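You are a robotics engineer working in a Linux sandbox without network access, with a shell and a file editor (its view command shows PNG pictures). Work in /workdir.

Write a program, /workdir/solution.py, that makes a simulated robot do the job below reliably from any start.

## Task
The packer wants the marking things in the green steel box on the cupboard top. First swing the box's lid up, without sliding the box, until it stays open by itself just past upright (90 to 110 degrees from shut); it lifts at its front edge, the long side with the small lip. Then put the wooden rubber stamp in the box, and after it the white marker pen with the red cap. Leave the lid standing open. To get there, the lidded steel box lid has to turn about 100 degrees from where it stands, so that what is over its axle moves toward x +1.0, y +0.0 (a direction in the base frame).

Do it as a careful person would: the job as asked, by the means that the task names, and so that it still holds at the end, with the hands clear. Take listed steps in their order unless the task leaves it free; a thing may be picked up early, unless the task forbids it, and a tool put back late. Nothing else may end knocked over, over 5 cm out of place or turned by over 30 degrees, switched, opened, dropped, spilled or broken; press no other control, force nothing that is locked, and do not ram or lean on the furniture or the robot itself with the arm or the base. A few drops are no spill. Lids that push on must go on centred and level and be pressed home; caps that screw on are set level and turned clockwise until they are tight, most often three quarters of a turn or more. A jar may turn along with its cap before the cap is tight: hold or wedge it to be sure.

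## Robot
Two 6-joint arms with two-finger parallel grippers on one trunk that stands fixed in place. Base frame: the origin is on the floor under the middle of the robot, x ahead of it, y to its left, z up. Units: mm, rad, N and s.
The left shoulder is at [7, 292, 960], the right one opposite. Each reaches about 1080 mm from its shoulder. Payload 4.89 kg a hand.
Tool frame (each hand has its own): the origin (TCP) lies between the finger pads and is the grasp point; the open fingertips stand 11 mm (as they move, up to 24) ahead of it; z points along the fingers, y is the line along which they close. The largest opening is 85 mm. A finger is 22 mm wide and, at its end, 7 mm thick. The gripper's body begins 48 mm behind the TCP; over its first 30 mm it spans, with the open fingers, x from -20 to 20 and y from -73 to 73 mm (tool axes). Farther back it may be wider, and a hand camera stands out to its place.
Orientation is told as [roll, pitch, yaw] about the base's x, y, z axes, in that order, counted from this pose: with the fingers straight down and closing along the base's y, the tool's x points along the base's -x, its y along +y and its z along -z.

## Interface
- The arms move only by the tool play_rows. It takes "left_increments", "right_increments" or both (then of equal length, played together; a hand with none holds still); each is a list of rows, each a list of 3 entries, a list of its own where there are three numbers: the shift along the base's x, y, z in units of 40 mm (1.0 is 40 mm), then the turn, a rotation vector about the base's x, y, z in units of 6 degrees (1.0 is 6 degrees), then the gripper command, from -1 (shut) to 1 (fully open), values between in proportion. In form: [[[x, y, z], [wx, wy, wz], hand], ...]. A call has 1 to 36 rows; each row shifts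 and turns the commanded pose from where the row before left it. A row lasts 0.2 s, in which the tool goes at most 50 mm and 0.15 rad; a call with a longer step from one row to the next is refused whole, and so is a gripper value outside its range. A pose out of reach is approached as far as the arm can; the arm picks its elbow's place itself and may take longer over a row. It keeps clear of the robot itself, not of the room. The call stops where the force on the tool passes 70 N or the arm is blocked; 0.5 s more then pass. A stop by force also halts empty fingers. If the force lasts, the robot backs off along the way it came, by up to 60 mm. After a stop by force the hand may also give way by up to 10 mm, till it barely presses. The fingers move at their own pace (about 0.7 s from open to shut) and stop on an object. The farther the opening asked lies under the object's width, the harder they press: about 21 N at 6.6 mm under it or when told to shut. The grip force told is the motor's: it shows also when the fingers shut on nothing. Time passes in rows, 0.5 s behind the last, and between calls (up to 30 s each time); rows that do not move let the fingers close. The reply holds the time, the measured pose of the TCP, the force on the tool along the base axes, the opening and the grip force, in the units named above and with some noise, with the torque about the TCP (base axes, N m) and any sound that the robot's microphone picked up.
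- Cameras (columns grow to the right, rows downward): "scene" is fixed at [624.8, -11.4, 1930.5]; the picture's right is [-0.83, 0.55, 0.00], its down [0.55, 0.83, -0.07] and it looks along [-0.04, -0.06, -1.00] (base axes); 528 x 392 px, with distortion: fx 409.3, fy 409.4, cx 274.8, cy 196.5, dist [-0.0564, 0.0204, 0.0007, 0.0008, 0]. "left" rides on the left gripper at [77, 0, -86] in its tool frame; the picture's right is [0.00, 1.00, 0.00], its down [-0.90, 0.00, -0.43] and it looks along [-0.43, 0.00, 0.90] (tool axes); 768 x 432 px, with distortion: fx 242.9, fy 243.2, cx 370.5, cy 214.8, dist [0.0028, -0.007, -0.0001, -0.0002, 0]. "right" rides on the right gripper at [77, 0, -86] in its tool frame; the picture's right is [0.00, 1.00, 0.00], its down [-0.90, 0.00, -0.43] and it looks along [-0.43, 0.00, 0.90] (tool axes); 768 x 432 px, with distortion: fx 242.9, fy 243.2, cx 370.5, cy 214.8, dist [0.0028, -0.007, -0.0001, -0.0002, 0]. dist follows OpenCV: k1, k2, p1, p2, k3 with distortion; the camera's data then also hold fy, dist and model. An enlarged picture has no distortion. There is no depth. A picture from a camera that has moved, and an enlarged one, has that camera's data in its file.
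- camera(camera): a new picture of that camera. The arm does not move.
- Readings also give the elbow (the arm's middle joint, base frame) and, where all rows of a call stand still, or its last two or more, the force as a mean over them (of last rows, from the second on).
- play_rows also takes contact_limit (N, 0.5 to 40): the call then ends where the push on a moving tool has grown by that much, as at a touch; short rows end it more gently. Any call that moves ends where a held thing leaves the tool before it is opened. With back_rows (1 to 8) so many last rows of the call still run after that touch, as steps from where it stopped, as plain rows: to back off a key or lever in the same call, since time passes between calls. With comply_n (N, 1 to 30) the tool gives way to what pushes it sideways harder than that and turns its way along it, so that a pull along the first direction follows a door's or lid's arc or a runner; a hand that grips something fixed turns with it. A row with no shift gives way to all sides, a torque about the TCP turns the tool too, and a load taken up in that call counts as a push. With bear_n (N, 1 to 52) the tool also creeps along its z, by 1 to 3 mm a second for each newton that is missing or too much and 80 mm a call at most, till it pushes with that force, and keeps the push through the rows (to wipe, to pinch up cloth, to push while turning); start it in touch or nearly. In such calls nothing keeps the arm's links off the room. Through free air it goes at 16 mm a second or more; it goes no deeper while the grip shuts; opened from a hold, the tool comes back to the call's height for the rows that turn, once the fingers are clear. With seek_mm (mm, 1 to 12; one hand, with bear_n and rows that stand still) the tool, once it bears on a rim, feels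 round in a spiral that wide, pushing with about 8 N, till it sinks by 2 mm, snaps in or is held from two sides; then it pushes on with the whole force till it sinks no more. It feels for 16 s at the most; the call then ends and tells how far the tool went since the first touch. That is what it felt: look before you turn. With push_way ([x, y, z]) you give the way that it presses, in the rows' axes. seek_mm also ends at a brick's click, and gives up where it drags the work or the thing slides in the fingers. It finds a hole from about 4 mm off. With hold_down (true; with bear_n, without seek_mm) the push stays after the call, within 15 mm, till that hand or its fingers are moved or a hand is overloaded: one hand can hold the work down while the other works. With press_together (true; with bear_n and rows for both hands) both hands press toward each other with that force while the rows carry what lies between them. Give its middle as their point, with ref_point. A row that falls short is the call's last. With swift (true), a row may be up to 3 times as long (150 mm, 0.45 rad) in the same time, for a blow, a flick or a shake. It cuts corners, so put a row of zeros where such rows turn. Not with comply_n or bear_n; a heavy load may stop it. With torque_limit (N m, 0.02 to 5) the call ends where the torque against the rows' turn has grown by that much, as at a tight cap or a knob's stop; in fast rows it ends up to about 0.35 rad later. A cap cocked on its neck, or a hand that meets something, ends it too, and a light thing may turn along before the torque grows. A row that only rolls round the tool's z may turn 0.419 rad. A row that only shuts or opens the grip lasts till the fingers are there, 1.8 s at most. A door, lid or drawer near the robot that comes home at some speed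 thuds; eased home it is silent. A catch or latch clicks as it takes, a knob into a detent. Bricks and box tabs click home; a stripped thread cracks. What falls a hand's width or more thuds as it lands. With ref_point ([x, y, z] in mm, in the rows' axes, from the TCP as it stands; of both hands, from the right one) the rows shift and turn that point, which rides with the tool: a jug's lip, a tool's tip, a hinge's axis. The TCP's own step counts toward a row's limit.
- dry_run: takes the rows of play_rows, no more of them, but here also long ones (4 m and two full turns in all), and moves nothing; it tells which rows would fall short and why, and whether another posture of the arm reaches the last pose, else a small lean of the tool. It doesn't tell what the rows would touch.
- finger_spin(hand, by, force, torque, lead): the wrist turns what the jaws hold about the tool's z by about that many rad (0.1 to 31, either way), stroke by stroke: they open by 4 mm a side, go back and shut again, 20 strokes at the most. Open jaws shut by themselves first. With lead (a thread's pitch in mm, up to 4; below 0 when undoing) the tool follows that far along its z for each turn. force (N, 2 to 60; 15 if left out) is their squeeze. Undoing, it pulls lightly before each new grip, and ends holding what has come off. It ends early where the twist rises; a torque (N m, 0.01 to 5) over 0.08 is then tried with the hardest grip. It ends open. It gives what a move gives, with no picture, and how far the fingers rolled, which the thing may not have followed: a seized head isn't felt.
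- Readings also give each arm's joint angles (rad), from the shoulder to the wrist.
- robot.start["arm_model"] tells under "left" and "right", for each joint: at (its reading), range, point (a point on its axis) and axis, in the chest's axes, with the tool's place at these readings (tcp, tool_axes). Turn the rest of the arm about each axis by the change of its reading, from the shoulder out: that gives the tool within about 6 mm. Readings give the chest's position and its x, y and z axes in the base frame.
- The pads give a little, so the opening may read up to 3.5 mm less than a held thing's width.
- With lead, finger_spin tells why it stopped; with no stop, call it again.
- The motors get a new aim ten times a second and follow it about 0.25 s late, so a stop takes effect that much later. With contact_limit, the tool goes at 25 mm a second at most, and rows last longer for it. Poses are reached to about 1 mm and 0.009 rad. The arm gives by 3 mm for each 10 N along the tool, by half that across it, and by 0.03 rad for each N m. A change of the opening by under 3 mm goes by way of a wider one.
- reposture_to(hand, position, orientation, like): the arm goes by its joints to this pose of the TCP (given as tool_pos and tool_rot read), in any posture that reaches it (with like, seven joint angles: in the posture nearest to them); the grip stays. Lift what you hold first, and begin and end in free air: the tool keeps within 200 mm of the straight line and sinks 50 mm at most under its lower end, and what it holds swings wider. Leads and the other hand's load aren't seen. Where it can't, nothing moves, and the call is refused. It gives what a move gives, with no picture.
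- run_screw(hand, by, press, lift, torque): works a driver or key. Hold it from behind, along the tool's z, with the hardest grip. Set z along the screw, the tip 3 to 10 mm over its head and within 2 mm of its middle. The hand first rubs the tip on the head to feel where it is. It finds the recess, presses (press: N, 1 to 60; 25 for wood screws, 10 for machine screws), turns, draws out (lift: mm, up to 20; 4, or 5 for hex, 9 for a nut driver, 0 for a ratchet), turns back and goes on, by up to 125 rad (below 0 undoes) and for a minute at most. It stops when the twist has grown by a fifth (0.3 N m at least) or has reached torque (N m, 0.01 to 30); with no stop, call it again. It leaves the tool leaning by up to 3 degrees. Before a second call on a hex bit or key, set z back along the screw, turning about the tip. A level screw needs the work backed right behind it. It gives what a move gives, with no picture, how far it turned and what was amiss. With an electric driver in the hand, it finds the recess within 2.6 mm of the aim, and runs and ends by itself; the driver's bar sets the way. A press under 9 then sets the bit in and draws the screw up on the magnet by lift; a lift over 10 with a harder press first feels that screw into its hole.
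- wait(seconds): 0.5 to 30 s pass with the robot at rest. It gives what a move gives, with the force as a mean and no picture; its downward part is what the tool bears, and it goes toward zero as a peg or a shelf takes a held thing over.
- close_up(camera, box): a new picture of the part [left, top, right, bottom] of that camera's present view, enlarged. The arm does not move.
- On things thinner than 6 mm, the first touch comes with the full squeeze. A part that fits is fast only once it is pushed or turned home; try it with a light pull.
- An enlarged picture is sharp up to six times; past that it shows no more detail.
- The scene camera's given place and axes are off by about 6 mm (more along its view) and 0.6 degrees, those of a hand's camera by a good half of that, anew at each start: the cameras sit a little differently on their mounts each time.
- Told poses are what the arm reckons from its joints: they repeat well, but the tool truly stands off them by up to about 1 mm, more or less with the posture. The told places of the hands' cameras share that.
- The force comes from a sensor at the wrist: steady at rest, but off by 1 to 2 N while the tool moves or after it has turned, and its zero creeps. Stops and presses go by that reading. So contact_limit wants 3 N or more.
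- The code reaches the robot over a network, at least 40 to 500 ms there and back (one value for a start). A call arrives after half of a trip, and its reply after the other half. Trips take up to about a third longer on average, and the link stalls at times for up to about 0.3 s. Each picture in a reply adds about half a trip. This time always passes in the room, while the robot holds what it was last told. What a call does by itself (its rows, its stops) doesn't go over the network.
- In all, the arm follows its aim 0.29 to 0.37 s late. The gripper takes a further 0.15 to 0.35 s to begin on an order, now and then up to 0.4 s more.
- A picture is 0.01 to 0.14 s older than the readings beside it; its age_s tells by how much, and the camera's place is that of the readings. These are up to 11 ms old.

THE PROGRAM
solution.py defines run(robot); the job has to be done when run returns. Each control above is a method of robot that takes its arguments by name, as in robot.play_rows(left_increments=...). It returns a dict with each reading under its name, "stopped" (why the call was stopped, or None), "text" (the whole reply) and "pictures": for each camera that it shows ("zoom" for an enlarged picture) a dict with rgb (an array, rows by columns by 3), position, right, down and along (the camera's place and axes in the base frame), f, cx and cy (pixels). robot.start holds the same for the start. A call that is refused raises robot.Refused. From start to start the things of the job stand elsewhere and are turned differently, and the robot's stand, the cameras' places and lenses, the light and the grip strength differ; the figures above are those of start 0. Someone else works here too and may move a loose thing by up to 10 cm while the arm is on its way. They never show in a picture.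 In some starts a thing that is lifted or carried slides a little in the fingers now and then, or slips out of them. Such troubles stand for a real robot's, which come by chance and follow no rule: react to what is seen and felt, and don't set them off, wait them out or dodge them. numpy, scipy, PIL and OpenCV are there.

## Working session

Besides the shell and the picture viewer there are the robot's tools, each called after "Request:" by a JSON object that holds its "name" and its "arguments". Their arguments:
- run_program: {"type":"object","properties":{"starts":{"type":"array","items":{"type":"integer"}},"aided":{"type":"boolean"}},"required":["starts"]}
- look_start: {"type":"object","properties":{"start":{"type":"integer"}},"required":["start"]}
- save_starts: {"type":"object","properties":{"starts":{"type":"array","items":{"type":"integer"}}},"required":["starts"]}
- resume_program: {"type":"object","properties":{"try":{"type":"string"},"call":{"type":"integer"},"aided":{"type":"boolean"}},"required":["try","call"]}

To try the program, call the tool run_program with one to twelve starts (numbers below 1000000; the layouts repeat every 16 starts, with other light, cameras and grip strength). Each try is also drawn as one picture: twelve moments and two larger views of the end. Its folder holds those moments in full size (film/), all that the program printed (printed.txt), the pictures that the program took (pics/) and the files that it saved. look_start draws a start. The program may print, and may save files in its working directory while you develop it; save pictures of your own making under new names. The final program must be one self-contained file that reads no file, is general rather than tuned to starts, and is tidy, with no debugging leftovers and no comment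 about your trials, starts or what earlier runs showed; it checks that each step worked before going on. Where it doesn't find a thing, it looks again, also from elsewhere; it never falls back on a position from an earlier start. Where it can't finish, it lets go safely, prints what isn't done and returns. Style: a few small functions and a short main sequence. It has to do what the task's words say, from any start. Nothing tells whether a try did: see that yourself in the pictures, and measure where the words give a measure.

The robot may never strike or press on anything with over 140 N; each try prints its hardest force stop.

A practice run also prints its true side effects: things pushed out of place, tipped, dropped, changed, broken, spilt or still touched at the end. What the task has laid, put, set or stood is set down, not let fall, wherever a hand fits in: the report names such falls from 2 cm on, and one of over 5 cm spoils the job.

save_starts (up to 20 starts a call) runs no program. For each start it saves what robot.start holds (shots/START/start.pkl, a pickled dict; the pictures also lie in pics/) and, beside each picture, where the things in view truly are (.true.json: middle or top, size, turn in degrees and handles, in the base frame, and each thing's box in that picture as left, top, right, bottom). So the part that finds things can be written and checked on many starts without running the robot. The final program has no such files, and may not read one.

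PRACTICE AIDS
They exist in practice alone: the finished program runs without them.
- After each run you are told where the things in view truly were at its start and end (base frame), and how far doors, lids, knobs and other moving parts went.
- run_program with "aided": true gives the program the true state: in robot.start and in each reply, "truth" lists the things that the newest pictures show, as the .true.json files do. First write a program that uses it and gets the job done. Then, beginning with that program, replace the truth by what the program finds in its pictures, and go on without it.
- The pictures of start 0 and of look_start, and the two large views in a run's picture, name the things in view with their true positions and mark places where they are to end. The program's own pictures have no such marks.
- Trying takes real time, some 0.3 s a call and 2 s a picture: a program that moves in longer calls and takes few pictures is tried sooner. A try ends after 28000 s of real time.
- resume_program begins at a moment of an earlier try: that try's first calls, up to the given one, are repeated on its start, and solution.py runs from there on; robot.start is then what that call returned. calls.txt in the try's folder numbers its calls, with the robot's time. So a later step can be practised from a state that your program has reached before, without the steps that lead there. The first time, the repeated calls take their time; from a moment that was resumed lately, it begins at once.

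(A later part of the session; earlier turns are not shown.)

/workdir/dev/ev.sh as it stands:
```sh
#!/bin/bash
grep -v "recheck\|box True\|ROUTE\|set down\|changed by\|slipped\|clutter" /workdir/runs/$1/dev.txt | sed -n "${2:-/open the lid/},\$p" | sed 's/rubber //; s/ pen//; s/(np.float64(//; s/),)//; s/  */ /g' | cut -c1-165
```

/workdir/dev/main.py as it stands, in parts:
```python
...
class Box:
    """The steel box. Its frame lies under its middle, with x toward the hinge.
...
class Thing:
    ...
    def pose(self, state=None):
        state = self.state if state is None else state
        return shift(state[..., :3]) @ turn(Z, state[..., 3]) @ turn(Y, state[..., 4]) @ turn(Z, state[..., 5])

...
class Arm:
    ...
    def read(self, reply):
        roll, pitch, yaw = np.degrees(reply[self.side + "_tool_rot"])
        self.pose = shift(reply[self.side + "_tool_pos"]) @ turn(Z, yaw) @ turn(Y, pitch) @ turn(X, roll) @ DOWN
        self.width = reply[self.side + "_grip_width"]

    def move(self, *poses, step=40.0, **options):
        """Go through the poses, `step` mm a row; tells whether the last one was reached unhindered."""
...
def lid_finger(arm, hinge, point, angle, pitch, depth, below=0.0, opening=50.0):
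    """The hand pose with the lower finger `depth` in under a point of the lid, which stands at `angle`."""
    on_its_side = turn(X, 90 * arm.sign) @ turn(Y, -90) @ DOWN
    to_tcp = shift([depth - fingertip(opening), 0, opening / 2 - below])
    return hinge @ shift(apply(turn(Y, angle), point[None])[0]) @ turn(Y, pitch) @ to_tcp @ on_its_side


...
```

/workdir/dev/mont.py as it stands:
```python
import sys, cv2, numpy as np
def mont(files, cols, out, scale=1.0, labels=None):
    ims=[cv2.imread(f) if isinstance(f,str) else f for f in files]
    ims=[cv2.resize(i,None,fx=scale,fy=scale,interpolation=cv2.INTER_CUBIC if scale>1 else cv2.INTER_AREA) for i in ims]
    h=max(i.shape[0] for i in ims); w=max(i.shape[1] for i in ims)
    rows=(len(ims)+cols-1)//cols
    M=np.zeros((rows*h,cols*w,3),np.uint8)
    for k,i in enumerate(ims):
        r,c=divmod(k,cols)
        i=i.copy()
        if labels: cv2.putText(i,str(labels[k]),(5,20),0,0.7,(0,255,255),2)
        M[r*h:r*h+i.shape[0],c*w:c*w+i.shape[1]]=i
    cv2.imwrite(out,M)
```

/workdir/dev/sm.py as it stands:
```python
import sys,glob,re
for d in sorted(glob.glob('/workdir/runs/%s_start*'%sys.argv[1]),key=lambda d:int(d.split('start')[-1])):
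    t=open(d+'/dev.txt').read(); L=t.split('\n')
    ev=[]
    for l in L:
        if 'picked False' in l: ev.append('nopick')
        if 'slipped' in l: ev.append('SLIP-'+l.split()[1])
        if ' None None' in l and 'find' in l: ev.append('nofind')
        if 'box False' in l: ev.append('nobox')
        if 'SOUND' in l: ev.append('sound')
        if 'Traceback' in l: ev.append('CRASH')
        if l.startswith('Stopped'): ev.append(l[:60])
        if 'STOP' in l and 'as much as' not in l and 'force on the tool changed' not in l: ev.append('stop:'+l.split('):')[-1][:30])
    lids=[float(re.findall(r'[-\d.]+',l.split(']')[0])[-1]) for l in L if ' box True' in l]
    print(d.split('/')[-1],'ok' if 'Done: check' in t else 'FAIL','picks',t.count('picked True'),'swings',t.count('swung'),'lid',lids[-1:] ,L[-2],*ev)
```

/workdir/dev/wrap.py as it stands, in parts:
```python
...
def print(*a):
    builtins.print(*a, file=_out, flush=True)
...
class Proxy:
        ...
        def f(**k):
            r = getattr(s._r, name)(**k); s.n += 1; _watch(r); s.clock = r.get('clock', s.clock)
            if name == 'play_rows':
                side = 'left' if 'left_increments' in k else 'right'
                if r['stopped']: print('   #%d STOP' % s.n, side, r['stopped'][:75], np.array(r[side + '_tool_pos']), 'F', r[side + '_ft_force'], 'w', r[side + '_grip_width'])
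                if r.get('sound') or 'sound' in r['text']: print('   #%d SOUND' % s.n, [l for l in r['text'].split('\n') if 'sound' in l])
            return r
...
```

Request:
{"name": "run_program", "arguments": {"starts": [68,69,71,72,73,74,75,76,77,78,79,86], "aided": true}}

```text
start 68: the program ran to its end; ended at 438 s after 184 calls; force stops 0; side effects: none; picture: runs/025_start68/film.png
truly, at the start (base frame, mm): lidded steel box lid middle [848.0, -50.0, 926.0], turned to -0.0 degrees (shut 0.0, open 105.0); rubber stamp middle [820.0, -281.0, 889.0], turned -64.0 degrees; marker pen middle [850.0, 190.0, 859.0], turned 180.0 degrees
truly, at the end (base frame, mm): lidded steel box lid middle [974.0, -50.0, 984.0], turned to 105.0 degrees (shut 0.0, open 105.0); rubber stamp middle [856.0, -82.0, 870.0], turned -67.0 degrees; cash box top [844.0, -59.0, 854.0], turned -86.0 degrees; marker pen middle [830.0, -16.0, 864.0], turned -133.0 degrees
truly, parts that move: lidded steel box lid turns from 0 (shut) to 105 (open) degrees: -0 at the start, -0 to 105 on the way, 105 at the end; kitchen scale tare button slides from 0 (shut) to 2 (open) mm: -0 at the start, -0 to -0 on the way, -0 at the end; spray bottle trigger turns from 0 (shut) to 20 (open) degrees: -0 at the start, -0 to -0 on the way, -0 at the end; right packing cupboard door turns from 0 (shut) to 108 (open) degrees: 0 at the start, 0 to 0 on the way, 0 at the end; left packing cupboard door turns from 0 (shut) to 108 (open) degrees: 0 at the start, 0 to 0 on the way, 0 at the end

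start 69: the program ran to its end; ended at 330 s after 151 calls; force stops 0; side effects: none; picture: runs/025_start69/film.png
truly, at the start (base frame, mm): lidded steel box lid middle [748.0, 50.0, 926.0], turned to -0.0 degrees (shut 0.0, open 105.0); rubber stamp middle [802.0, -155.0, 889.0], turned 35.0 degrees; marker pen middle [750.0, 290.0, 859.0], turned -180.0 degrees
truly, at the end (base frame, mm): lidded steel box lid middle [880.0, 50.0, 984.0], turned to 105.0 degrees (shut 0.0, open 105.0); rubber stamp middle [771.0, -22.0, 893.0], turned 23.0 degrees; cash box top [750.0, 50.0, 854.0], turned -90.0 degrees; marker pen middle [751.0, 102.0, 862.0], turned -143.0 degrees; order card middle [738.0, -320.0, 851.0], turned -86.0 degrees; measuring jug middle [778.0, -530.0, 922.0], turned -90.0 degrees
truly, parts that move: lidded steel box lid turns from 0 (shut) to 105 (open) degrees: -0 at the start, -0 to 105 on the way, 105 at the end; kitchen scale tare button slides from 0 (shut) to 2 (open) mm: -0 at the start, -0 to -0 on the way, -0 at the end; right packing cupboard door turns from 0 (shut) to 108 (open) degrees: 0 at the start, 0 to 0 on the way, 0 at the end; spray bottle trigger turns from 0 (shut) to 20 (open) degrees: -0 at the start, -0 to -0 on the way, -0 at the end; left packing cupboard door turns from 0 (shut) to 108 (open) degrees: 0 at the start, 0 to 0 on the way, 0 at the end

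start 71: the program ran to its end; ended at 343 s after 162 calls; force stops 0; side effects: none; picture: runs/025_start71/film.png
truly, at the start (base frame, mm): lidded steel box lid middle [848.0, 0.0, 926.0], turned to -0.0 degrees (shut 0.0, open 105.0); rubber stamp middle [949.0, -431.0, 889.0], turned -180.0 degrees; marker pen middle [850.0, 240.0, 859.0], turned -180.0 degrees
truly, at the end (base frame, mm): lidded steel box lid middle [980.0, 0.0, 984.0], turned to 105.0 degrees (shut 0.0, open 105.0); rubber stamp middle [870.0, -72.0, 893.0], turned 166.0 degrees; cash box top [850.0, 0.0, 854.0], turned -90.0 degrees; marker pen middle [828.0, 34.0, 862.0], turned -118.0 degrees
truly, parts that move: lidded steel box lid turns from 0 (shut) to 105 (open) degrees: -0 at the start, -0 to 105 on the way, 105 at the end; kitchen scale tare button slides from 0 (shut) to 2 (open) mm: -0 at the start, -0 to -0 on the way, -0 at the end; right packing cupboard door turns from 0 (shut) to 108 (open) degrees: 0 at the start, 0 to 0 on the way, 0 at the end; spray bottle trigger turns from 0 (shut) to 20 (open) degrees: -0 at the start, -0 to -0 on the way, -0 at the end; left packing cupboard door turns from 0 (shut) to 108 (open) degrees: 0 at the start, 0 to 0 on the way, 0 at the end

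start 72: the program ran to its end; ended at 281 s after 134 calls; force stops 0; side effects: marker was dropped, not set down; marker pen was let fall 7 cm into its place; picture: runs/025_start72/film.png
truly, at the start (base frame, mm): lidded steel box lid middle [798.0, -50.0, 926.0], turned to -0.0 degrees (shut 0.0, open 105.0); rubber stamp middle [957.0, -422.0, 889.0], turned -20.0 degrees; marker pen middle [800.0, 190.0, 859.0], turned 180.0 degrees
truly, at the end (base frame, mm): lidded steel box lid middle [930.0, -50.0, 984.0], turned to 105.0 degrees (shut 0.0, open 105.0); rubber stamp middle [794.0, -102.0, 870.0], turned -11.0 degrees; cash box top [800.0, -50.0, 854.0], turned -90.0 degrees; marker pen middle [807.0, 10.0, 864.0], turned -176.0 degrees
truly, parts that move: lidded steel box lid turns from 0 (shut) to 105 (open) degrees: -0 at the start, -0 to 105 on the way, 105 at the end; kitchen scale tare button slides from 0 (shut) to 2 (open) mm: -0 at the start, -0 to -0 on the way, -0 at the end; right packing cupboard door turns from 0 (shut) to 108 (open) degrees: 0 at the start, 0 to 0 on the way, 0 at the end; left packing cupboard door turns from 0 (shut) to 108 (open) degrees: 0 at the start, 0 to 0 on the way, 0 at the end

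start 73: the program ran to its end; ended at 165 s after 88 calls; force stops 0; side effects: stamp was dropped, not set down; marker was dropped, not set down; rubber stamp was let fall 7 cm into its place; marker pen was let fall 7 cm into its place; picture: runs/025_start73/film.png
truly, at the start (base frame, mm): lidded steel box lid middle [798.0, 0.0, 926.0], turned to -0.0 degrees (shut 0.0, open 105.0); rubber stamp middle [837.0, -178.0, 889.0], turned 159.0 degrees; marker pen middle [800.0, 240.0, 859.0], turned 180.0 degrees; order card middle [788.0, -370.0, 851.0], turned -86.0 degrees
truly, at the end (base frame, mm): lidded steel box lid middle [930.0, 0.0, 984.0], turned to 105.0 degrees (shut 0.0, open 105.0); rubber stamp middle [825.0, -86.0, 893.0], turned 146.0 degrees; cash box top [800.0, 0.0, 854.0], turned -90.0 degrees; marker pen middle [806.0, 57.0, 863.0], turned -148.0 degrees
truly, parts that move: lidded steel box lid turns from 0 (shut) to 105 (open) degrees: -0 at the start, -0 to 105 on the way, 105 at the end; kitchen scale tare button slides from 0 (shut) to 2 (open) mm: -0 at the start, -0 to -0 on the way, -0 at the end; right packing cupboard door turns from 0 (shut) to 108 (open) degrees: 0 at the start, 0 to 0 on the way, 0 at the end; spray bottle trigger turns from 0 (shut) to 20 (open) degrees: -0 at the start, -0 to -0 on the way, -0 at the end; left packing cupboard door turns from 0 (shut) to 108 (open) degrees: 0 at the start, 0 to 0 on the way, 0 at the end

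start 74: the program ran to its end; ended at 264 s after 130 calls; force stops 0; side effects: stamp was dropped, not set down; rubber stamp was let fall 7 cm into its place; picture: runs/025_start74/film.png
truly, at the start (base frame, mm): lidded steel box lid middle [748.0, -50.0, 926.0], turned to -0.0 degrees (shut 0.0, open 105.0); rubber stamp middle [714.0, -259.0, 889.0], turned 167.0 degrees; marker pen middle [750.0, 190.0, 859.0], turned -180.0 degrees
truly, at the end (base frame, mm): lidded steel box lid middle [880.0, -50.0, 984.0], turned to 105.0 degrees (shut 0.0, open 105.0); rubber stamp middle [720.0, -102.0, 870.0], turned -172.0 degrees; cash box top [750.0, -50.0, 854.0], turned -90.0 degrees; marker pen middle [761.0, -27.0, 862.0], turned 113.0 degrees; order card middle [738.0, -420.0, 851.0], turned -86.0 degrees
truly, parts that move: lidded steel box lid turns from 0 (shut) to 105 (open) degrees: -0 at the start, -0 to 105 on the way, 105 at the end; kitchen scale tare button slides from 0 (shut) to 2 (open) mm: -0 at the start, -0 to -0 on the way, -0 at the end; right packing cupboard door turns from 0 (shut) to 108 (open) degrees: 0 at the start, 0 to 0 on the way, 0 at the end; left packing cupboard door turns from 0 (shut) to 108 (open) degrees: 0 at the start, 0 to 0 on the way, 0 at the end

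start 75: the program ran to its end; ended at 385 s after 151 calls; force stops 0; side effects: none; picture: runs/025_start75/film.png
truly, at the start (base frame, mm): lidded steel box lid middle [798.0, 0.0, 926.0], turned to -0.0 degrees (shut 0.0, open 105.0); rubber stamp middle [834.0, -274.0, 889.0], turned -153.0 degrees; marker pen middle [800.0, 240.0, 859.0], turned -180.0 degrees
truly, at the end (base frame, mm): lidded steel box lid middle [930.0, 0.0, 984.0], turned to 105.0 degrees (shut 0.0, open 105.0); rubber stamp middle [800.0, -54.0, 870.0], turned -162.0 degrees; cash box top [800.0, 0.0, 854.0], turned -90.0 degrees; marker pen middle [810.0, 44.0, 864.0], turned -52.0 degrees
truly, parts that move: lidded steel box lid turns from 0 (shut) to 105 (open) degrees: -0 at the start, -0 to 105 on the way, 105 at the end; kitchen scale tare button slides from 0 (shut) to 2 (open) mm: -0 at the start, -0 to -0 on the way, -0 at the end; right packing cupboard door turns from 0 (shut) to 108 (open) degrees: 0 at the start, 0 to 0 on the way, 0 at the end; spray bottle trigger turns from 0 (shut) to 20 (open) degrees: -0 at the start, -0 to -0 on the way, -0 at the end; left packing cupboard door turns from 0 (shut) to 108 (open) degrees: 0 at the start, 0 to 0 on the way, 0 at the end

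start 76: the program ran to its end; ended at 399 s after 174 calls; force stops 0; side effects: none; picture: runs/025_start76/film.png
truly, at the start (base frame, mm): lidded steel box lid middle [798.0, 0.0, 926.0], turned to -0.0 degrees (shut 0.0, open 105.0); rubber stamp middle [943.0, -392.0, 889.0], turned -174.0 degrees; marker pen middle [800.0, 240.0, 859.0], turned 180.0 degrees
truly, at the end (base frame, mm): lidded steel box lid middle [930.0, 0.0, 984.0], turned to 105.0 degrees (shut 0.0, open 105.0); rubber stamp middle [817.0, -60.0, 893.0], turned -102.0 degrees; cash box top [800.0, 0.0, 854.0], turned -90.0 degrees; marker pen middle [816.0, 45.0, 863.0], turned -148.0 degrees
truly, parts that move: lidded steel box lid turns from 0 (shut) to 105 (open) degrees: -0 at the start, -0 to 105 on the way, 105 at the end; kitchen scale tare button slides from 0 (shut) to 2 (open) mm: -0 at the start, -0 to -0 on the way, -0 at the end; spray bottle trigger turns from 0 (shut) to 20 (open) degrees: -0 at the start, -0 to -0 on the way, -0 at the end; right packing cupboard door turns from 0 (shut) to 108 (open) degrees: 0 at the start, 0 to 0 on the way, 0 at the end; left packing cupboard door turns from 0 (shut) to 108 (open) degrees: 0 at the start, 0 to 0 on the way, 0 at the end

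start 77: the program ran to its end; ended at 330 s after 155 calls; force stops 0; side effects: marker was dropped, not set down; marker pen was let fall 6 cm into its place; picture: runs/025_start77/film.png
truly, at the start (base frame, mm): lidded steel box lid middle [748.0, 0.0, 926.0], turned to -0.0 degrees (shut 0.0, open 105.0); rubber stamp middle [945.0, -142.0, 889.0], turned -4.0 degrees; marker pen middle [750.0, 240.0, 859.0], turned -180.0 degrees
truly, at the end (base frame, mm): lidded steel box lid middle [880.0, 0.0, 984.0], turned to 105.0 degrees (shut 0.0, open 105.0); rubber stamp middle [768.0, -68.0, 893.0], turned -9.0 degrees; cash box top [750.0, 0.0, 854.0], turned -90.0 degrees; marker pen middle [764.0, 63.0, 864.0], turned -139.0 degrees; order card middle [738.0, -370.0, 851.0], turned -86.0 degrees
truly, parts that move: lidded steel box lid turns from 0 (shut) to 105 (open) degrees: -0 at the start, -0 to 105 on the way, 105 at the end; kitchen scale tare button slides from 0 (shut) to 2 (open) mm: -0 at the start, -0 to -0 on the way, -0 at the end; spray bottle trigger turns from 0 (shut) to 20 (open) degrees: -0 at the start, -0 to -0 on the way, -0 at the end; right packing cupboard door turns from 0 (shut) to 108 (open) degrees: 0 at the start, 0 to 0 on the way, 0 at the end; left packing cupboard door turns from 0 (shut) to 108 (open) degrees: 0 at the start, 0 to 0 on the way, 0 at the end

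start 78: the program ran to its end; ended at 401 s after 163 calls; force stops 0; side effects: none; picture: runs/025_start78/film.png
truly, at the start (base frame, mm): lidded steel box lid middle [748.0, 0.0, 926.0], turned to -0.0 degrees (shut 0.0, open 105.0); rubber stamp middle [831.0, -377.0, 889.0], turned -51.0 degrees; marker pen middle [750.0, 240.0, 859.0], turned 180.0 degrees
truly, at the end (base frame, mm): lidded steel box lid middle [881.0, 0.0, 984.0], turned to 105.0 degrees (shut 0.0, open 105.0); rubber stamp middle [773.0, -60.0, 893.0], turned -68.0 degrees; cash box top [751.0, 0.0, 854.0], turned -90.0 degrees; marker pen middle [751.0, 30.0, 864.0], turned -134.0 degrees; order card middle [738.0, -370.0, 851.0], turned -86.0 degrees
truly, parts that move: lidded steel box lid turns from 0 (shut) to 105 (open) degrees: -0 at the start, -0 to 105 on the way, 105 at the end; kitchen scale tare button slides from 0 (shut) to 2 (open) mm: -0 at the start, -0 to -0 on the way, -0 at the end; right packing cupboard door turns from 0 (shut) to 108 (open) degrees: 0 at the start, 0 to 0 on the way, 0 at the end; left packing cupboard door turns from 0 (shut) to 108 (open) degrees: 0 at the start, 0 to 0 on the way, 0 at the end; spray bottle trigger turns from 0 (shut) to 20 (open) degrees: -0 at the start, -0 to -0 on the way, -0 at the end

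start 79: the program ran to its end; ended at 243 s after 117 calls; force stops 0; side effects: stamp was dropped, not set down; marker was dropped, not set down; rubber stamp was let fall 9 cm into its place; marker pen was let fall 7 cm into its place; picture: runs/025_start79/film.png
truly, at the start (base frame, mm): lidded steel box lid middle [748.0, -50.0, 926.0], turned to -0.0 degrees (shut 0.0, open 105.0); rubber stamp middle [822.0, -419.0, 889.0], turned 147.0 degrees; marker pen middle [750.0, 190.0, 859.0], turned -180.0 degrees
truly, at the end (base frame, mm): lidded steel box lid middle [923.0, -44.0, 984.0], turned to 105.0 degrees (shut 0.0, open 105.0); rubber stamp middle [840.0, -92.0, 870.0], turned 154.0 degrees; cash box top [793.0, -47.0, 854.0], turned -89.0 degrees; marker pen middle [795.0, 12.0, 862.0], turned -152.0 degrees; order card middle [738.0, -420.0, 851.0], turned -86.0 degrees
truly, parts that move: lidded steel box lid turns from 0 (shut) to 105 (open) degrees: -0 at the start, -0 to 105 on the way, 105 at the end; kitchen scale tare button slides from 0 (shut) to 2 (open) mm: -0 at the start, -0 to -0 on the way, -0 at the end; right packing cupboard door turns from 0 (shut) to 108 (open) degrees: 0 at the start, 0 to 0 on the way, 0 at the end; spray bottle trigger turns from 0 (shut) to 20 (open) degrees: -0 at the start, -0 to -0 on the way, -0 at the end; left packing cupboard door turns from 0 (shut) to 108 (open) degrees: 0 at the start, 0 to 0 on the way, 0 at the end

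start 86: the program ran to its end; ended at 193 s after 106 calls; force stops 0; side effects: none; picture: runs/025_start86/film.png
truly, at the start (base frame, mm): lidded steel box lid middle [798.0, 0.0, 926.0], turned to -0.0 degrees (shut 0.0, open 105.0); rubber stamp middle [936.0, -45.0, 889.0], turned -114.0 degrees; marker pen middle [800.0, 240.0, 859.0], turned 180.0 degrees
truly, at the end (base frame, mm): lidded steel box lid middle [798.0, 0.0, 926.0], turned to -0.0 degrees (shut 0.0, open 105.0); rubber stamp middle [900.0, -145.0, 887.0], turned -124.0 degrees; marker pen middle [800.0, 240.0, 859.0], turned 180.0 degrees
truly, parts that move: lidded steel box lid turns from 0 (shut) to 105 (open) degrees: -0 at the start, -0 to -0 on the way, -0 at the end; kitchen scale tare button slides from 0 (shut) to 2 (open) mm: -0 at the start, -0 to -0 on the way, -0 at the end; spray bottle trigger turns from 0 (shut) to 20 (open) degrees: -0 at the start, -0 to -0 on the way, -0 at the end; right packing cupboard door turns from 0 (shut) to 108 (open) degrees: 0 at the start, 0 to 0 on the way, 0 at the end; left packing cupboard door turns from 0 (shut) to 108 (open) degrees: 0 at the start, 0 to 0 on the way, 0 at the end
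```

```bash
cd /workdir/dev; python3 sm.py 025
```

```text
025_start68 ok picks 6 swings 1 lid [104.5] calls 184 clock 438.1 SLIP-rubber nopick nopick SLIP-rubber nopick stop: the held thing left the tool; SLIP-marker SLIP-marker
025_start69 ok picks 6 swings 1 lid [105.8] calls 151 clock 329.5 SLIP-rubber SLIP-rubber SLIP-marker SLIP-marker
025_start71 ok picks 7 swings 1 lid [104.6] calls 162 clock 342.9 SLIP-rubber SLIP-rubber stop: the held thing left the tool; SLIP-rubber SLIP-marker SLIP-marker
025_start72 ok picks 5 swings 1 lid [105.1] calls 134 clock 280.7 SLIP-rubber SLIP-rubber SLIP-marker SLIP-marker
025_start73 ok picks 2 swings 1 lid [105.7] calls 88 clock 164.5 SLIP-rubber SLIP-marker
025_start74 ok picks 5 swings 1 lid [106.4] calls 130 clock 263.8 SLIP-rubber SLIP-rubber SLIP-marker stop: the held thing left the tool; SLIP-marker
025_start75 ok picks 6 swings 1 lid [106.5] calls 151 clock 384.4 SLIP-rubber SLIP-rubber SLIP-marker SLIP-marker
025_start76 ok picks 6 swings 1 lid [104.2] calls 174 clock 398.5 SLIP-rubber SLIP-rubber SLIP-marker SLIP-marker nopick nopick nopick
025_start77 ok picks 6 swings 1 lid [105.6] calls 155 clock 330.2 SLIP-rubber SLIP-rubber SLIP-marker SLIP-marker
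025_start78 ok picks 7 swings 1 lid [104.7] calls 163 clock 400.4 SLIP-rubber SLIP-rubber SLIP-marker SLIP-marker stop: the held thing left the tool; SLIP-marker
025_start79 ok picks 4 swings 1 lid [104.9] calls 117 clock 242.5 SLIP-rubber SLIP-rubber SLIP-marker SLIP-marker
025_start86 FAIL picks 1 swings 0 lid [0.0] calls 106 clock 192.9 nofind SLIP-rubber nofind nofind nofind nofind nofind Stopped, as the rubber stamp was not found. Not done: open t
```

```bash
cd /workdir/dev; ./ev.sh 025_start86 1 | tail -12; echo; ./ev.sh 025_start79 | grep -v "^Done"; grep "box True" ../runs/025_start79/dev.txt | cut -c1-70; echo; ./ev.sh 025_start68 | head -26 | grep -v "^Done"
```

```text
#34 GRASP right [928.9 -44.1 920.8] hd -0 lean 20 open [65.3 31.3] 0.2s
#40 picked True width 30.8 [931.9 -46.1 921.7] hd 0 lean 20
#40 PLACE [ 836.9 -209.4 920.7] hd 0 lean 20 0.2s
#42 INJECT stamp [ 932.3 -192.7 980.4]
#49 find stamp [0.14, 0.19, 0.14] None None 
#63 find stamp [0.14, 0.19, 0.2] None None 
#77 find stamp [0.13, 0.17, 0.16] None None 
#91 find stamp [0.14, 0.2, 0.19] None None 
#105 find stamp [0.14, 0.17, 0.17] None None 
Stopped, as the stamp was not found. Not done: open the lid; put the stamp in the box; put the marker in the box; check the result
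END {'stamp': ([900.0, -145.0, 887.0], 44), 'marker': ([800.0, 240.0, 859.0], 0)}
calls 106 clock 192.9

#40 find stamp [0.44, 0.21, 0.23] [ 819.7 -419.4 913.6 -31.1 0. 0. ] err [-2.3 -0.4 2.6] true [ 822. -419. 911.] tilt 0 yaw 147.0 
#40 GRASP right [ 819.7 -419.4 922. ] hd -0 lean 0 open [65.3 31.3] 0.2s
#46 picked True width 31.1 [ 820.5 -419.5 921.5] hd -0 lean 0
#46 PLACE [ 812.2 -116.9 924.5] hd -0 lean 0 0.7s
#48 INJECT stamp [ 815.9 -277.6 953.3]
#55 find stamp [0.44, 0.18, 0.26] [ 817.7 -303.5 913.6 150.8 0. 0. ] err [-1.3 -0.5 2.6] true [ 819. -303. 911.] tilt 0 yaw 151.0 
#55 GRASP right [ 817.7 -303.5 922. ] hd -0 lean 0 open [65.3 31.3] 0.3s
#61 picked True width 31.1 [ 817.5 -303.8 921.8] hd -0 lean 0
#61 PLACE [ 812.2 -117.3 924.8] hd -0 lean 0 1.0s
#63 INJECT stamp [ 812.4 -133.8 994.8]
#70 find stamp [0.21, 0.62, 0.36] [849.5 -72.8 867.6 63.4 90. 90. ] err [ 0.5 -0.8 -2.4] true [849. -72. 870.] tilt 89 yaw 154.0 
#75 find marker [0.6, 0.28, 0.46] [ 690.7 189.7 860.6 -180.7 90. 0. ] err [-0.8 -1. 1.6] true [750. 190. 859.] tilt 0 yaw -180.0 
#75 GRASP left [748.7 189. 877.1] hd -1 lean 0 open [51. 17.] 0.1s
#82 picked True width 16.8 [749. 190.6 877.6] hd -1 lean 0
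#82 PLACE [790.7 3.5 881.9] hd 44 lean 0 0.7s
#84 INJECT marker [756.6 156.8 921.3]
#91 find marker [0.62, 0.3, 0.52] [ 716.5 116.1 860.6 -133.6 90. 0. ] err [-2.2 -0.6 1.6] true [759. 159. 859.] tilt 18 yaw -135.0 
#91 GRASP left [756.5 158.1 877.1] hd 46 lean 0 open [51. 17.] 0.2s
#98 picked True width 16.8 [757.7 158.2 877.4] hd 47 lean 0
#98 PLACE [790. 4.3 881.7] hd 47 lean 0 1.0s
#100 INJECT marker [786. 21.8 950.8]
#108 find marker [0.64, 0.31, 0.59] [ 741.2 -15.7 860.6 -150.1 90. 0. ] err [-3.1 1.4 -1.4] true [795. 12. 862.] tilt 145 yaw -152.0 
#112 find stamp [0.13, 0.55, 0.42] [848.8 -72.9 867.6 64.3 90. 90. ] err [-0.2 -0.9 -2.4] true [849. -72. 870.] tilt 89 yaw 154.0 
END {'stamp': ([840.0, -92.0, 870.0], 89), 'marker': ([795.0, 12.0, 862.0], 145)}
calls 117 clock 242.5
#16 box True [748.6 -50.1 849.4  -0.9   0. ] ('err', array([-1.4, -0.1
#20 box True [748.2 -50.2 851.6   0.2   0. ] ('err', array([-1.8, -0.2
#36 box True [790.3 -46.9 851.6   1.5 103.8] ('err', array([-2.7, -1.9
#70 box True [791.2 -47.8 851.6   1.4 103.8] ('err', array([-1.8, -2.8
#108 box True [791.1 -46.8 851.6   1.5 103.8] ('err', array([-1.9, -1.
#112 box True [791.4 -47.4 851.6   1.5 103.8] ('err', array([-1.6, -2.
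#116 box True [790.  -47.3 851.6   1.6 104.9] ('err', array([-3. , -2.

#40 find stamp [0.38, 0.2, 0.23] [ 819.7 -282.6 911.1 114.8 0. 0. ] err [-0.3 -1.6 0.1] true [ 820. -281. 911.] tilt 0 yaw -64.0 
#40 GRASP right [ 819.7 -282.6 919.5] hd -0 lean 0 open [65.3 31.3] 0.2s
#46 picked True width 30.8 [ 819.8 -282.6 918.7] hd -0 lean 0
#46 PLACE [ 829.2 -111.6 921.7] hd -0 lean 0 0.7s
#48 INJECT stamp [ 822.2 -231.8 976. ]
#55 find stamp [0.22, 0.4, 0.19] [ 878.1 -192.2 865.1 17.8 90. 90. ] err [ 0.1 -3.2 -0.9] true [ 878. -189. 866.] tilt 89 yaw -71.0 
#55 GRASP right [ 878.4 -193.3 879. ] hd 18 lean 8 open [65.3 31.3] 0.2s
#63 picked False width 66.0 [ 878.5 -192.3 880.3] hd 16 lean 7
#69 find stamp [0.15, 0.27, 0.12] [ 876.9 -196.2 865.1 22.9 90. 90. ] err [-0.1 -2.2 -0.9] true [ 877. -194. 866.] tilt 89 yaw -66.0 
#69 GRASP right [ 871.5 -197.2 879.4] hd 18 lean 41 open [65.3 31.3] 0.1s
#73 picked False width 66.0 [ 869.4 -196.1 883.2] hd 18 lean 41
#79 find stamp [0.14, 0.26, 0.13] [ 876.5 -196.5 865.1 22.7 90. 90. ] err [-0.5 -2.5 -0.9] true [ 877. -194. 866.] tilt 89 yaw -66.0 
#79 GRASP right [ 837. -245.2 880.9] hd -70 lean 21 open [50.5 16.5] 0.1s
#86 picked True width 16.8 [ 838.2 -244.4 880. ] hd -70 lean 22
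#86 PLACE [ 840.4 -120.2 884.5] hd -70 lean 22 0.9s
#88 INJECT stamp [ 838.9 -244.6 949.8]
#95 find stamp [0.13, 0.32, 0.12] [ 866.7 -215.6 865.1 11.5 90. 90. ] err [ 0.7 -1.6 -0.9] true [ 866. -214. 866.] tilt 89 yaw -79.0 
#95 GRASP right [ 818.4 -255.6 880.9] hd -81 lean 21 open [50.5 16.5] 0.1s
#101 picked True width 17.2 [ 819.6 -255.2 880.4] hd -82 lean 22
#101 PLACE [ 838.9 -124.3 884.9] hd -67 lean 22 1.1s
#110 find stamp [0.24, 0.58, 0.29] [879.5 -72.6 865.1 24. 90. 90. ] err [ 3.5 0.4 -4.9] true [876. -73. 870.] tilt 89 yaw -67.0 
#115 find marker [0.62, 0.29, 0.57] [787.3 186.7 858.1 179.1 90. 0. ] err [-4.2 -4.1 -0.9] true [850. 190. 859.] tilt 0 yaw 180.0 
#115 GRASP left [845.3 185.9 874.6] hd -1 lean 0 open [51. 17.] 0.1s
#123 picked False width 51.1 [847.1 189.9 874.7] hd -1 lean 0
```

```bash
cd /workdir/dev; sed -n 1,/open.the.lid/p ../runs/025_start79/dev.txt | cut -c1-210; sed -n 20,36p ../runs/025_start79/calls.txt | tr '\n' ';'; ls ../runs/025_start79 ../runs/025_start79/film; echo; grep -h "STOP" ../runs/0{19,22,25}*/dev.txt | grep "^   #2[2-4] " | sed 's/stopped in row//; s/the force on the tool changed by as much as//; s/  */ /g' | cut -c1-110 | head -40
```

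```text
#16 box True [748.6 -50.1 849.4  -0.9   0. ] ('err', array([-1.4, -0.1, -0.6]), 'lid', -0.0)
clutter 76867 spots 41
#16 find rubber stamp [0.4, 0.22, 0.24] [ 819.  -420.   911.4  -31.2    0.     0. ] err [-3.  -1.   0.4] true [ 822. -419.  911.] tilt 0 yaw 147.0 
#16 find marker pen [0.62, 0.28, 0.57] [686.2 186.5 858.4 175.2  90.    0. ] err [-5.5 -8.4 -0.6] true [750. 190. 859.] tilt 0 yaw -180.0 
Done: find the box
#20 box True [748.2 -50.2 851.6   0.2   0. ] ('err', array([-1.8, -0.2,  1.6]), 'lid', -0.0)
   #23 STOP right stopped in row 11 (right hand): the force on the tool changed by as much as [651.1 -65.9 926.7] F [0.3, 0.0, -0.8] w 50.4
#30 swung [ 876.2  -64.8 1086.9] hd 91 lean 46
#36 box True [790.3 -46.9 851.6   1.5 103.8] ('err', array([-2.7, -1.9,  1.6]), 'lid', 105.0)
Done: open the lid
20 31.9 s camera;21 37.5 s play_rows;22 39.5 s play_rows;23 42.5 s play_rows;24 44.2 s play_rows;25 49.2 s play_rows;26 51.4 s play_rows;27 54.8 s play_rows;28 56.4 s play_rows;29 62.0 s play_rows;30 64.9 s play_rows;31 66.9 s play_rows;32 67.9 s play_rows;33 71.3 s play_rows;34 71.4 s camera;35 73.2 s play_rows;36 73.3 s camera;../runs/025_start79:
calls.txt
dev.txt
film
film.png
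pics
printed.txt
solution.py

../runs/025_start79/film:
00_0s.png
01_16s.png
02_38s.png
03_49s.png
04_68s.png
05_90s.png
06_108s.png
07_130s.png
08_154s.png
09_177s.png
10_213s.png
11_243s.png

 #23 STOP right 12 (right hand): [702. -64.2 925.8] F [-0.1, 0.1, -1.2] w 50.5
 #23 STOP right 12 (right hand): [651.1 -66.4 924.9] F [0.3, 0.3, -0.4] w 50.6
 #23 STOP right 11 (right hand): [701.2 -18.6 925.2] F [-0.2, 0.1, -0.6] w 50.4
 #24 STOP left 12 (left hand): [701.3 15. 924.4] F [-0.2, 0.7, -0.4] w 50.5
 #23 STOP right 12 (right hand): [651.1 -14.4 924.1] F [-0.1, -1.0, -0.1] w 50.4
 #23 STOP right 10 (right hand): [651.2 -65.2 925.6] F [-0.3, 0.5, -0.3] w 50.5
 #23 STOP right 11 (right hand): [701.2 -62.8 926.6] F [0.1, -0.4, -0.5] w 50.5
 #23 STOP right 11 (right hand): [701.3 -15.6 923.8] F [-0.6, -0.2, 0.0] w 50.5
 #23 STOP right 10 (right hand): [701.4 -64.4 924.3] F [-0.7, 0.5, -0.9] w 50.3
 #24 STOP left 11 (left hand): [751.2 66. 924.9] F [0.2, -0.3, 1.1] w 50.4
 #23 STOP right 11 (right hand): [750.9 -64.5 925.7] F [-0.2, -0.2, 0.3] w 50.4
 #23 STOP right 10 (right hand): [701.3 -66.5 925.2] F [-0.1, 0.8, 0.3] w 50.3
 #24 STOP left 10 (left hand): [701.6 16. 923.9] F [-0.2, 0.1, 0.2] w 50.4
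 #23 STOP right 10 (right hand): [651.4 -66.9 925.8] F [-0.1, 0.1, 0.4] w 50.5
 #24 STOP left 12 (left hand): [700.9 14.7 923.2] F [0.0, -0.3, -0.2] w 50.4
 #23 STOP right 9 (right hand): [700.9 -15.5 925.5] F [0.4, 0.2, 0.0] w 50.4
 #23 STOP right 10 (right hand): [650.8 -17.7 926.8] F [-0.3, 0.6, 0.2] w 50.5
 #23 STOP right 12 (right hand): [651. -65.6 924.9] F [-0.1, -0.3, -0.8] w 50.4
 #23 STOP right 10 (right hand): [701. -66.2 925.2] F [-0.1, 0.3, 0.0] w 50.4
 #24 STOP left 12 (left hand): [701.2 15.1 925.3] F [-0.5, -0.7, 0.3] w 50.3
 #23 STOP right 9 (right hand): [700.7 -66.9 924.2] F [-0.1, 0.6, 0.0] w 50.4
 #24 STOP left 10 (left hand): [751. 63.5 927.3] F [0.2, -0.8, -0.2] w 50.3
 #23 STOP right 11 (right hand): [751.2 -65.5 923.5] F [0.0, 0.5, 0.0] w 50.4
 #24 STOP left 10 (left hand): [650.6 62.8 925. ] F [-0.3, -0.2, -0.3] w 50.4
 #23 STOP right 10 (right hand): [750.7 -15.7 926. ] F [-0.3, 0.3, 0.2] w 50.4
 #23 STOP right 10 (right hand): [700.8 -64.4 925.7] F [-0.2, 0.6, 0.3] w 50.5
 #24 STOP left 11 (left hand): [701.3 14.6 925.4] F [-0.5, 0.0, 0.6] w 50.4
 #23 STOP right 11 (right hand): [651.3 -64.8 926.6] F [0.0, -0.3, -0.4] w 50.6
 #24 STOP left 11 (left hand): [701.9 15.9 924.4] F [-0.3, -0.5, 0.3] w 50.4
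 #23 STOP right 12 (right hand): [701.4 -16.4 924.3] F [-0.3, 0.1, -0.1] w 50.4
 #23 STOP right 11 (right hand): [650.7 -15.8 924.3] F [1.3, -0.6, -0.2] w 50.5
 #23 STOP right 11 (right hand): [651.1 -65.9 926.7] F [0.3, 0.0, -0.8] w 50.4
```

```bash
cd /workdir/dev; python3 - <<'EOF'
import mont,cv2,glob
F=sorted(glob.glob('/workdir/runs/025_start79/film/*.png'))
ims=[cv2.imread(f) for f in F[1:6]]; print(ims[0].shape)
mont.mont(ims[1:5],2,'m2.png',1.1,[f.split('/')[-1] for f in F[2:6]])
EOF
cat > /workdir/solution.py <<'EOF'
def run(robot):
    r = robot.wait(seconds=0.5)
    print(r['text'][:600])
    robot.camera(camera='right'); robot.camera(camera='scene')
EOF
```

```text
(400, 640, 3)
```

View /workdir/dev/m2.png

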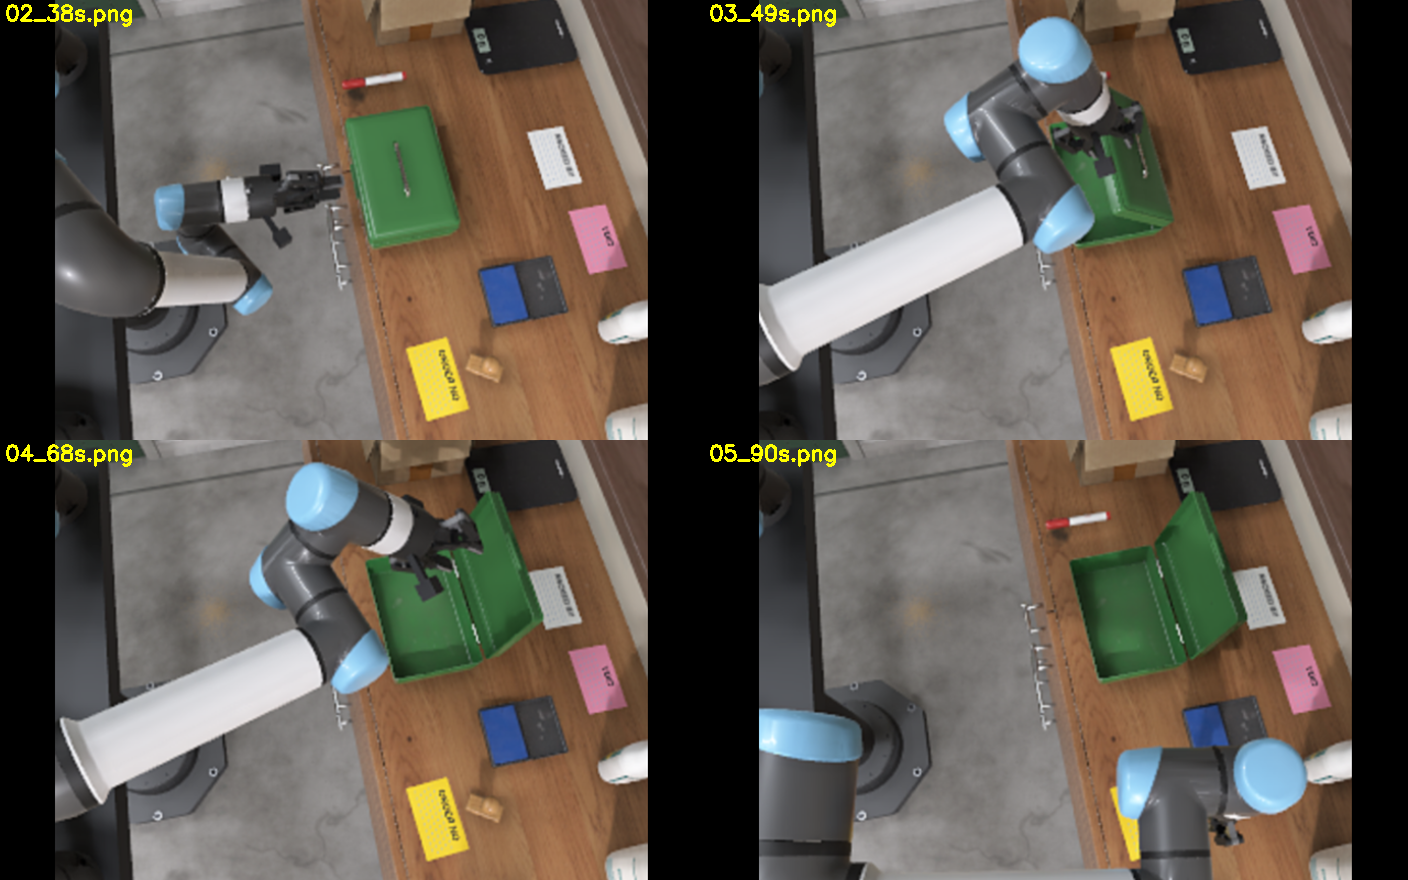

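Request:
{"name": "resume_program", "arguments": {"try": "025_start79", "call": 25, "aided": true}}

```text
start 79: the program ran to its end; ended at 51 s after 3 calls; force stops 0; side effects: cash box lid is still touched; picture: runs/026_start79/film.png
truly, at the start (base frame, mm): lidded steel box lid middle [748.0, -50.0, 926.0], turned to -0.0 degrees (shut 0.0, open 105.0); rubber stamp middle [822.0, -419.0, 889.0], turned 147.0 degrees; marker pen middle [750.0, 190.0, 859.0], turned -180.0 degrees
truly, at the end (base frame, mm): lidded steel box lid middle [796.0, -50.0, 986.0], turned to 49.3 degrees (shut 0.0, open 105.0); rubber stamp middle [822.0, -419.0, 889.0], turned 147.0 degrees; cash box top [751.0, -50.0, 854.0], turned -90.0 degrees; marker pen middle [750.0, 190.0, 859.0], turned -180.0 degrees; lidded steel box middle [751.0, -50.0, 876.0], turned -90.0 degrees; ink pad middle [928.0, -300.0, 858.0], turned -90.0 degrees; packing card middle [1070.0, -50.0, 851.0], turned -90.0 degrees; kitchen scale tare button middle [994.0, 182.0, 869.0], slid to -0.0 (shut 0.0, open 2.0); order card middle [738.0, -420.0, 851.0], turned -86.0 degrees; voided card middle [1100.0, -230.0, 851.0], turned -90.0 degrees
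truly, parts that move: lidded steel box lid turns from 0 (shut) to 105 (open) degrees: -0 at the start, -0 to 49.4 on the way, 49.3 at the end; kitchen scale tare button slides from 0 (shut) to 2 (open) mm: -0 at the start, -0 to -0 on the way, -0 at the end; spray bottle trigger turns from 0 (shut) to 20 (open) degrees: -0 at the start, -0 to -0 on the way, -0 at the end; right packing cupboard door turns from 0 (shut) to 108 (open) degrees: 0 at the start, 0 to 0 on the way, 0 at the end
clock: 50.4
left_tool_pos: [470.0, 329.2, 1180.4]
left_tool_rot: [-0.004, -0.345, -0.005]
left_ft_force: [-1.0, 0.1, -1.0]
left_mean force: [-0.76, -0.1, -1.09]
left_wrist_torque: [0.0, -0.16, 0.02]
left_grip_width: 85.1
left_gripper_force: 0.1
left_joint angles: [-0.138, -0.419, 0.0, 1.923, 1.847, 1.518, -0.136]
left_elbow: [-110.0, 389.0, 1348.0]
right_tool_pos: [742.1, -66.2, 1066.4]
right_tool_rot: [-0.309, 0.002, 1.572]
right_ft_force: [-2.2, 0.4, 1.1]
right_mean force: [-2.31, 0.26, 1.15]
right_wrist_torque: [0.0, 0.21, -0.05]
right_grip_width: 50.4
right_gripper_force: 1.7
right_joint a
```

Request:
{"name": "resume_program", "arguments": {"try": "025_start79", "call": 27, "aided": true}}

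```text
start 79: the program ran to its end; ended at 56 s after 3 calls; force stops 0; side effects: cash box lid is still touched; picture: runs/027_start79/film.png
truly, at the start (base frame, mm): lidded steel box lid middle [748.0, -50.0, 926.0], turned to -0.0 degrees (shut 0.0, open 105.0); rubber stamp middle [822.0, -419.0, 889.0], turned 147.0 degrees; marker pen middle [750.0, 190.0, 859.0], turned -180.0 degrees
truly, at the end (base frame, mm): lidded steel box lid middle [854.0, -46.0, 992.0], turned to 60.0 degrees (shut 0.0, open 105.0); rubber stamp middle [822.0, -419.0, 889.0], turned 147.0 degrees; cash box top [793.0, -47.0, 854.0], turned -89.0 degrees; marker pen middle [750.0, 190.0, 859.0], turned -180.0 degrees; lidded steel box middle [793.0, -47.0, 876.0], turned -89.0 degrees; ink pad middle [928.0, -300.0, 858.0], turned -90.0 degrees; packing card middle [1070.0, -50.0, 851.0], turned -90.0 degrees; kitchen scale tare button middle [994.0, 182.0, 869.0], slid to -0.0 (shut 0.0, open 2.0); voided card middle [1100.0, -230.0, 851.0], turned -90.0 degrees; order card middle [738.0, -420.0, 851.0], turned -86.0 degrees
truly, parts that move: lidded steel box lid turns from 0 (shut) to 105 (open) degrees: -0 at the start, -0 to 60 on the way, 60 at the end; kitchen scale tare button slides from 0 (shut) to 2 (open) mm: -0 at the start, -0 to -0 on the way, -0 at the end
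clock: 56.0
left_tool_pos: [470.0, 329.2, 1180.3]
left_tool_rot: [-0.004, -0.345, -0.005]
left_ft_force: [-0.5, -0.2, -0.9]
left_mean force: [-0.78, -0.2, -0.77]
left_wrist_torque: [0.03, -0.1, 0.03]
left_grip_width: 85.1
left_gripper_force: 0.1
left_joint angles: [-0.138, -0.419, 0.0, 1.923, 1.847, 1.518, -0.136]
left_elbow: [-110.0, 389.0, 1348.0]
right_tool_pos: [793.6, -64.2, 1077.3]
right_tool_rot: [-0.796, -0.002, 1.579]
right_ft_force: [-1.6, 1.7, 2.2]
right_mean force: [-1.58, 1.73, 2.21]
right_wrist_torque: [0.04, 0.11, -0.03]
right_grip_width: 52.1
right_gripper_force: 0.8
right_join
```

Request:
{"name": "resume_program", "arguments": {"try": "025_start79", "call": 26, "aided": true}}

```text
start 79: the program ran to its end; ended at 53 s after 3 calls; force stops 0; side effects: cash box lid is still touched; picture: runs/028_start79/film.png
truly, at the start (base frame, mm): lidded steel box lid middle [748.0, -50.0, 926.0], turned to -0.0 degrees (shut 0.0, open 105.0); rubber stamp middle [822.0, -419.0, 889.0], turned 147.0 degrees; marker pen middle [750.0, 190.0, 859.0], turned -180.0 degrees
truly, at the end (base frame, mm): lidded steel box lid middle [811.0, -47.0, 976.0], turned to 38.1 degrees (shut 0.0, open 105.0); rubber stamp middle [822.0, -419.0, 889.0], turned 147.0 degrees; marker pen middle [750.0, 190.0, 859.0], turned -180.0 degrees; lidded steel box middle [781.0, -47.0, 876.0], turned -89.0 degrees; ink pad middle [928.0, -300.0, 858.0], turned -90.0 degrees; packing card middle [1070.0, -50.0, 851.0], turned -90.0 degrees; kitchen scale tare button middle [994.0, 182.0, 869.0], slid to -0.0 (shut 0.0, open 2.0); order card middle [738.0, -420.0, 851.0], turned -86.0 degrees; voided card middle [1100.0, -230.0, 851.0],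 turned -90.0 degrees
truly, parts that move: lidded steel box lid turns from 0 (shut) to 105 (open) degrees: -0 at the start, -0 to 49.4 on the way, 38.1 at the end; kitchen scale tare button slides from 0 (shut) to 2 (open) mm: -0 at the start, -0 to -0 on the way, -0 at the end
clock: 52.5
left_tool_pos: [469.8, 329.1, 1180.5]
left_tool_rot: [-0.004, -0.345, -0.005]
left_ft_force: [-0.6, 0.0, -0.7]
left_mean force: [-0.71, -0.17, -0.83]
left_wrist_torque: [0.02, -0.1, 0.03]
left_grip_width: 85.1
left_gripper_force: 0.1
left_joint angles: [-0.138, -0.419, 0.0, 1.923, 1.847, 1.518, -0.136]
left_elbow: [-110.0, 389.0, 1348.0]
right_tool_pos: [749.4, -64.4, 1042.3]
right_tool_rot: [-0.305, -0.005, 1.579]
right_ft_force: [-6.9, -1.4, 4.4]
right_mean force: [-6.84, -1.47, 4.39]
right_wrist_torque: [-0.03, 0.38, 0.04]
right_grip_width: 51.2
right_gripper_force: 4.1
right_jo
```

```bash
cd /workdir/dev; python3 - <<'EOF'
import mont,cv2,glob
F=[sorted(glob.glob('/workdir/runs/%s_start79/pics/*right.png'%n))[-1] for n in ('026','028','027')]
ims=[cv2.resize(cv2.imread(f)[60:432,130:640],None,fx=.9,fy=.9) for f in F]
mont.mont(ims,3,'m3.png',1,['25','26','27'])
EOF
```

```text
(no output)
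```

View /workdir/dev/m3.png

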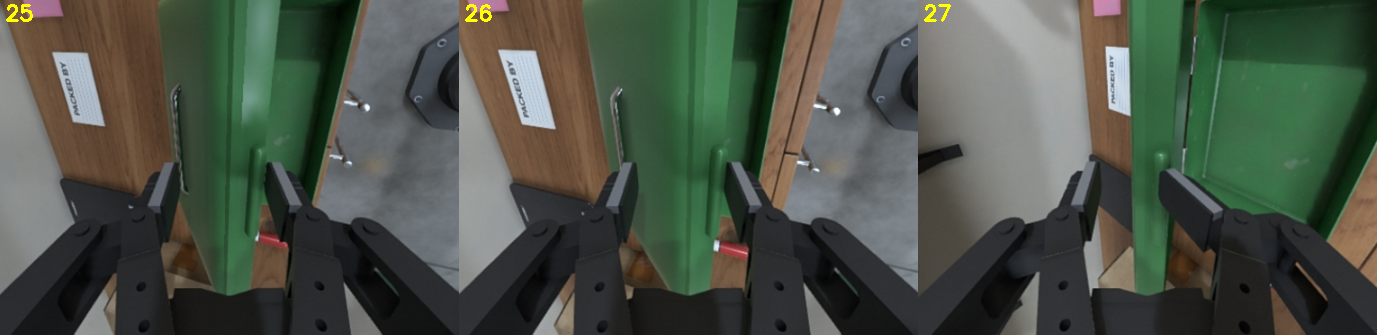

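```bash
cd /workdir/dev; cat > exp1.py <<'EOF'

np.set_printoptions(precision=1, suppress=True)
def run(robot):
    arm = Arm.__new__(Arm); arm.robot, arm.side, arm.sign, arm.opening = robot, 'right', -1, 50
    arm.read(robot.start)
    hinge = arm.pose @ inv(lid_finger(arm, np.eye(4), Box.LIP_EDGE, 50, 72, 5.2))
    print('hinge', hinge[:3, 3], Rotation.from_matrix(hinge[:3, :3]).as_rotvec(degrees=True))
    lip = partial(lid_finger, arm, hinge, Box.LIP_EDGE)
    def rep(tag):
        r = robot.wait(seconds=0.5); c = robot.close_up(camera='right', box=[380, 200, 508, 300])
        t = {t['name']: t for t in c['truth']}['lidded steel box lid']
        f = np.array(r['right_mean force']); print(tag, arm.pose[:3, 3], 'F tool', f @ arm.pose[:3, :3], 'w', r['right_grip_width'], 'lid', t['now'], t['pivot'])
    rep('start')
    for pitch, depth in SEQ:
        arm.move(lip(50, pitch, depth), step=4); rep('%s %s' % (pitch, depth))
EOF
(cat main.py exp1.py; echo "SEQ=[(72,d) for d in (6.7,8.2,9.7,11.2,13,16,20)]") > ../solution.py
```

```text
(no output)
```

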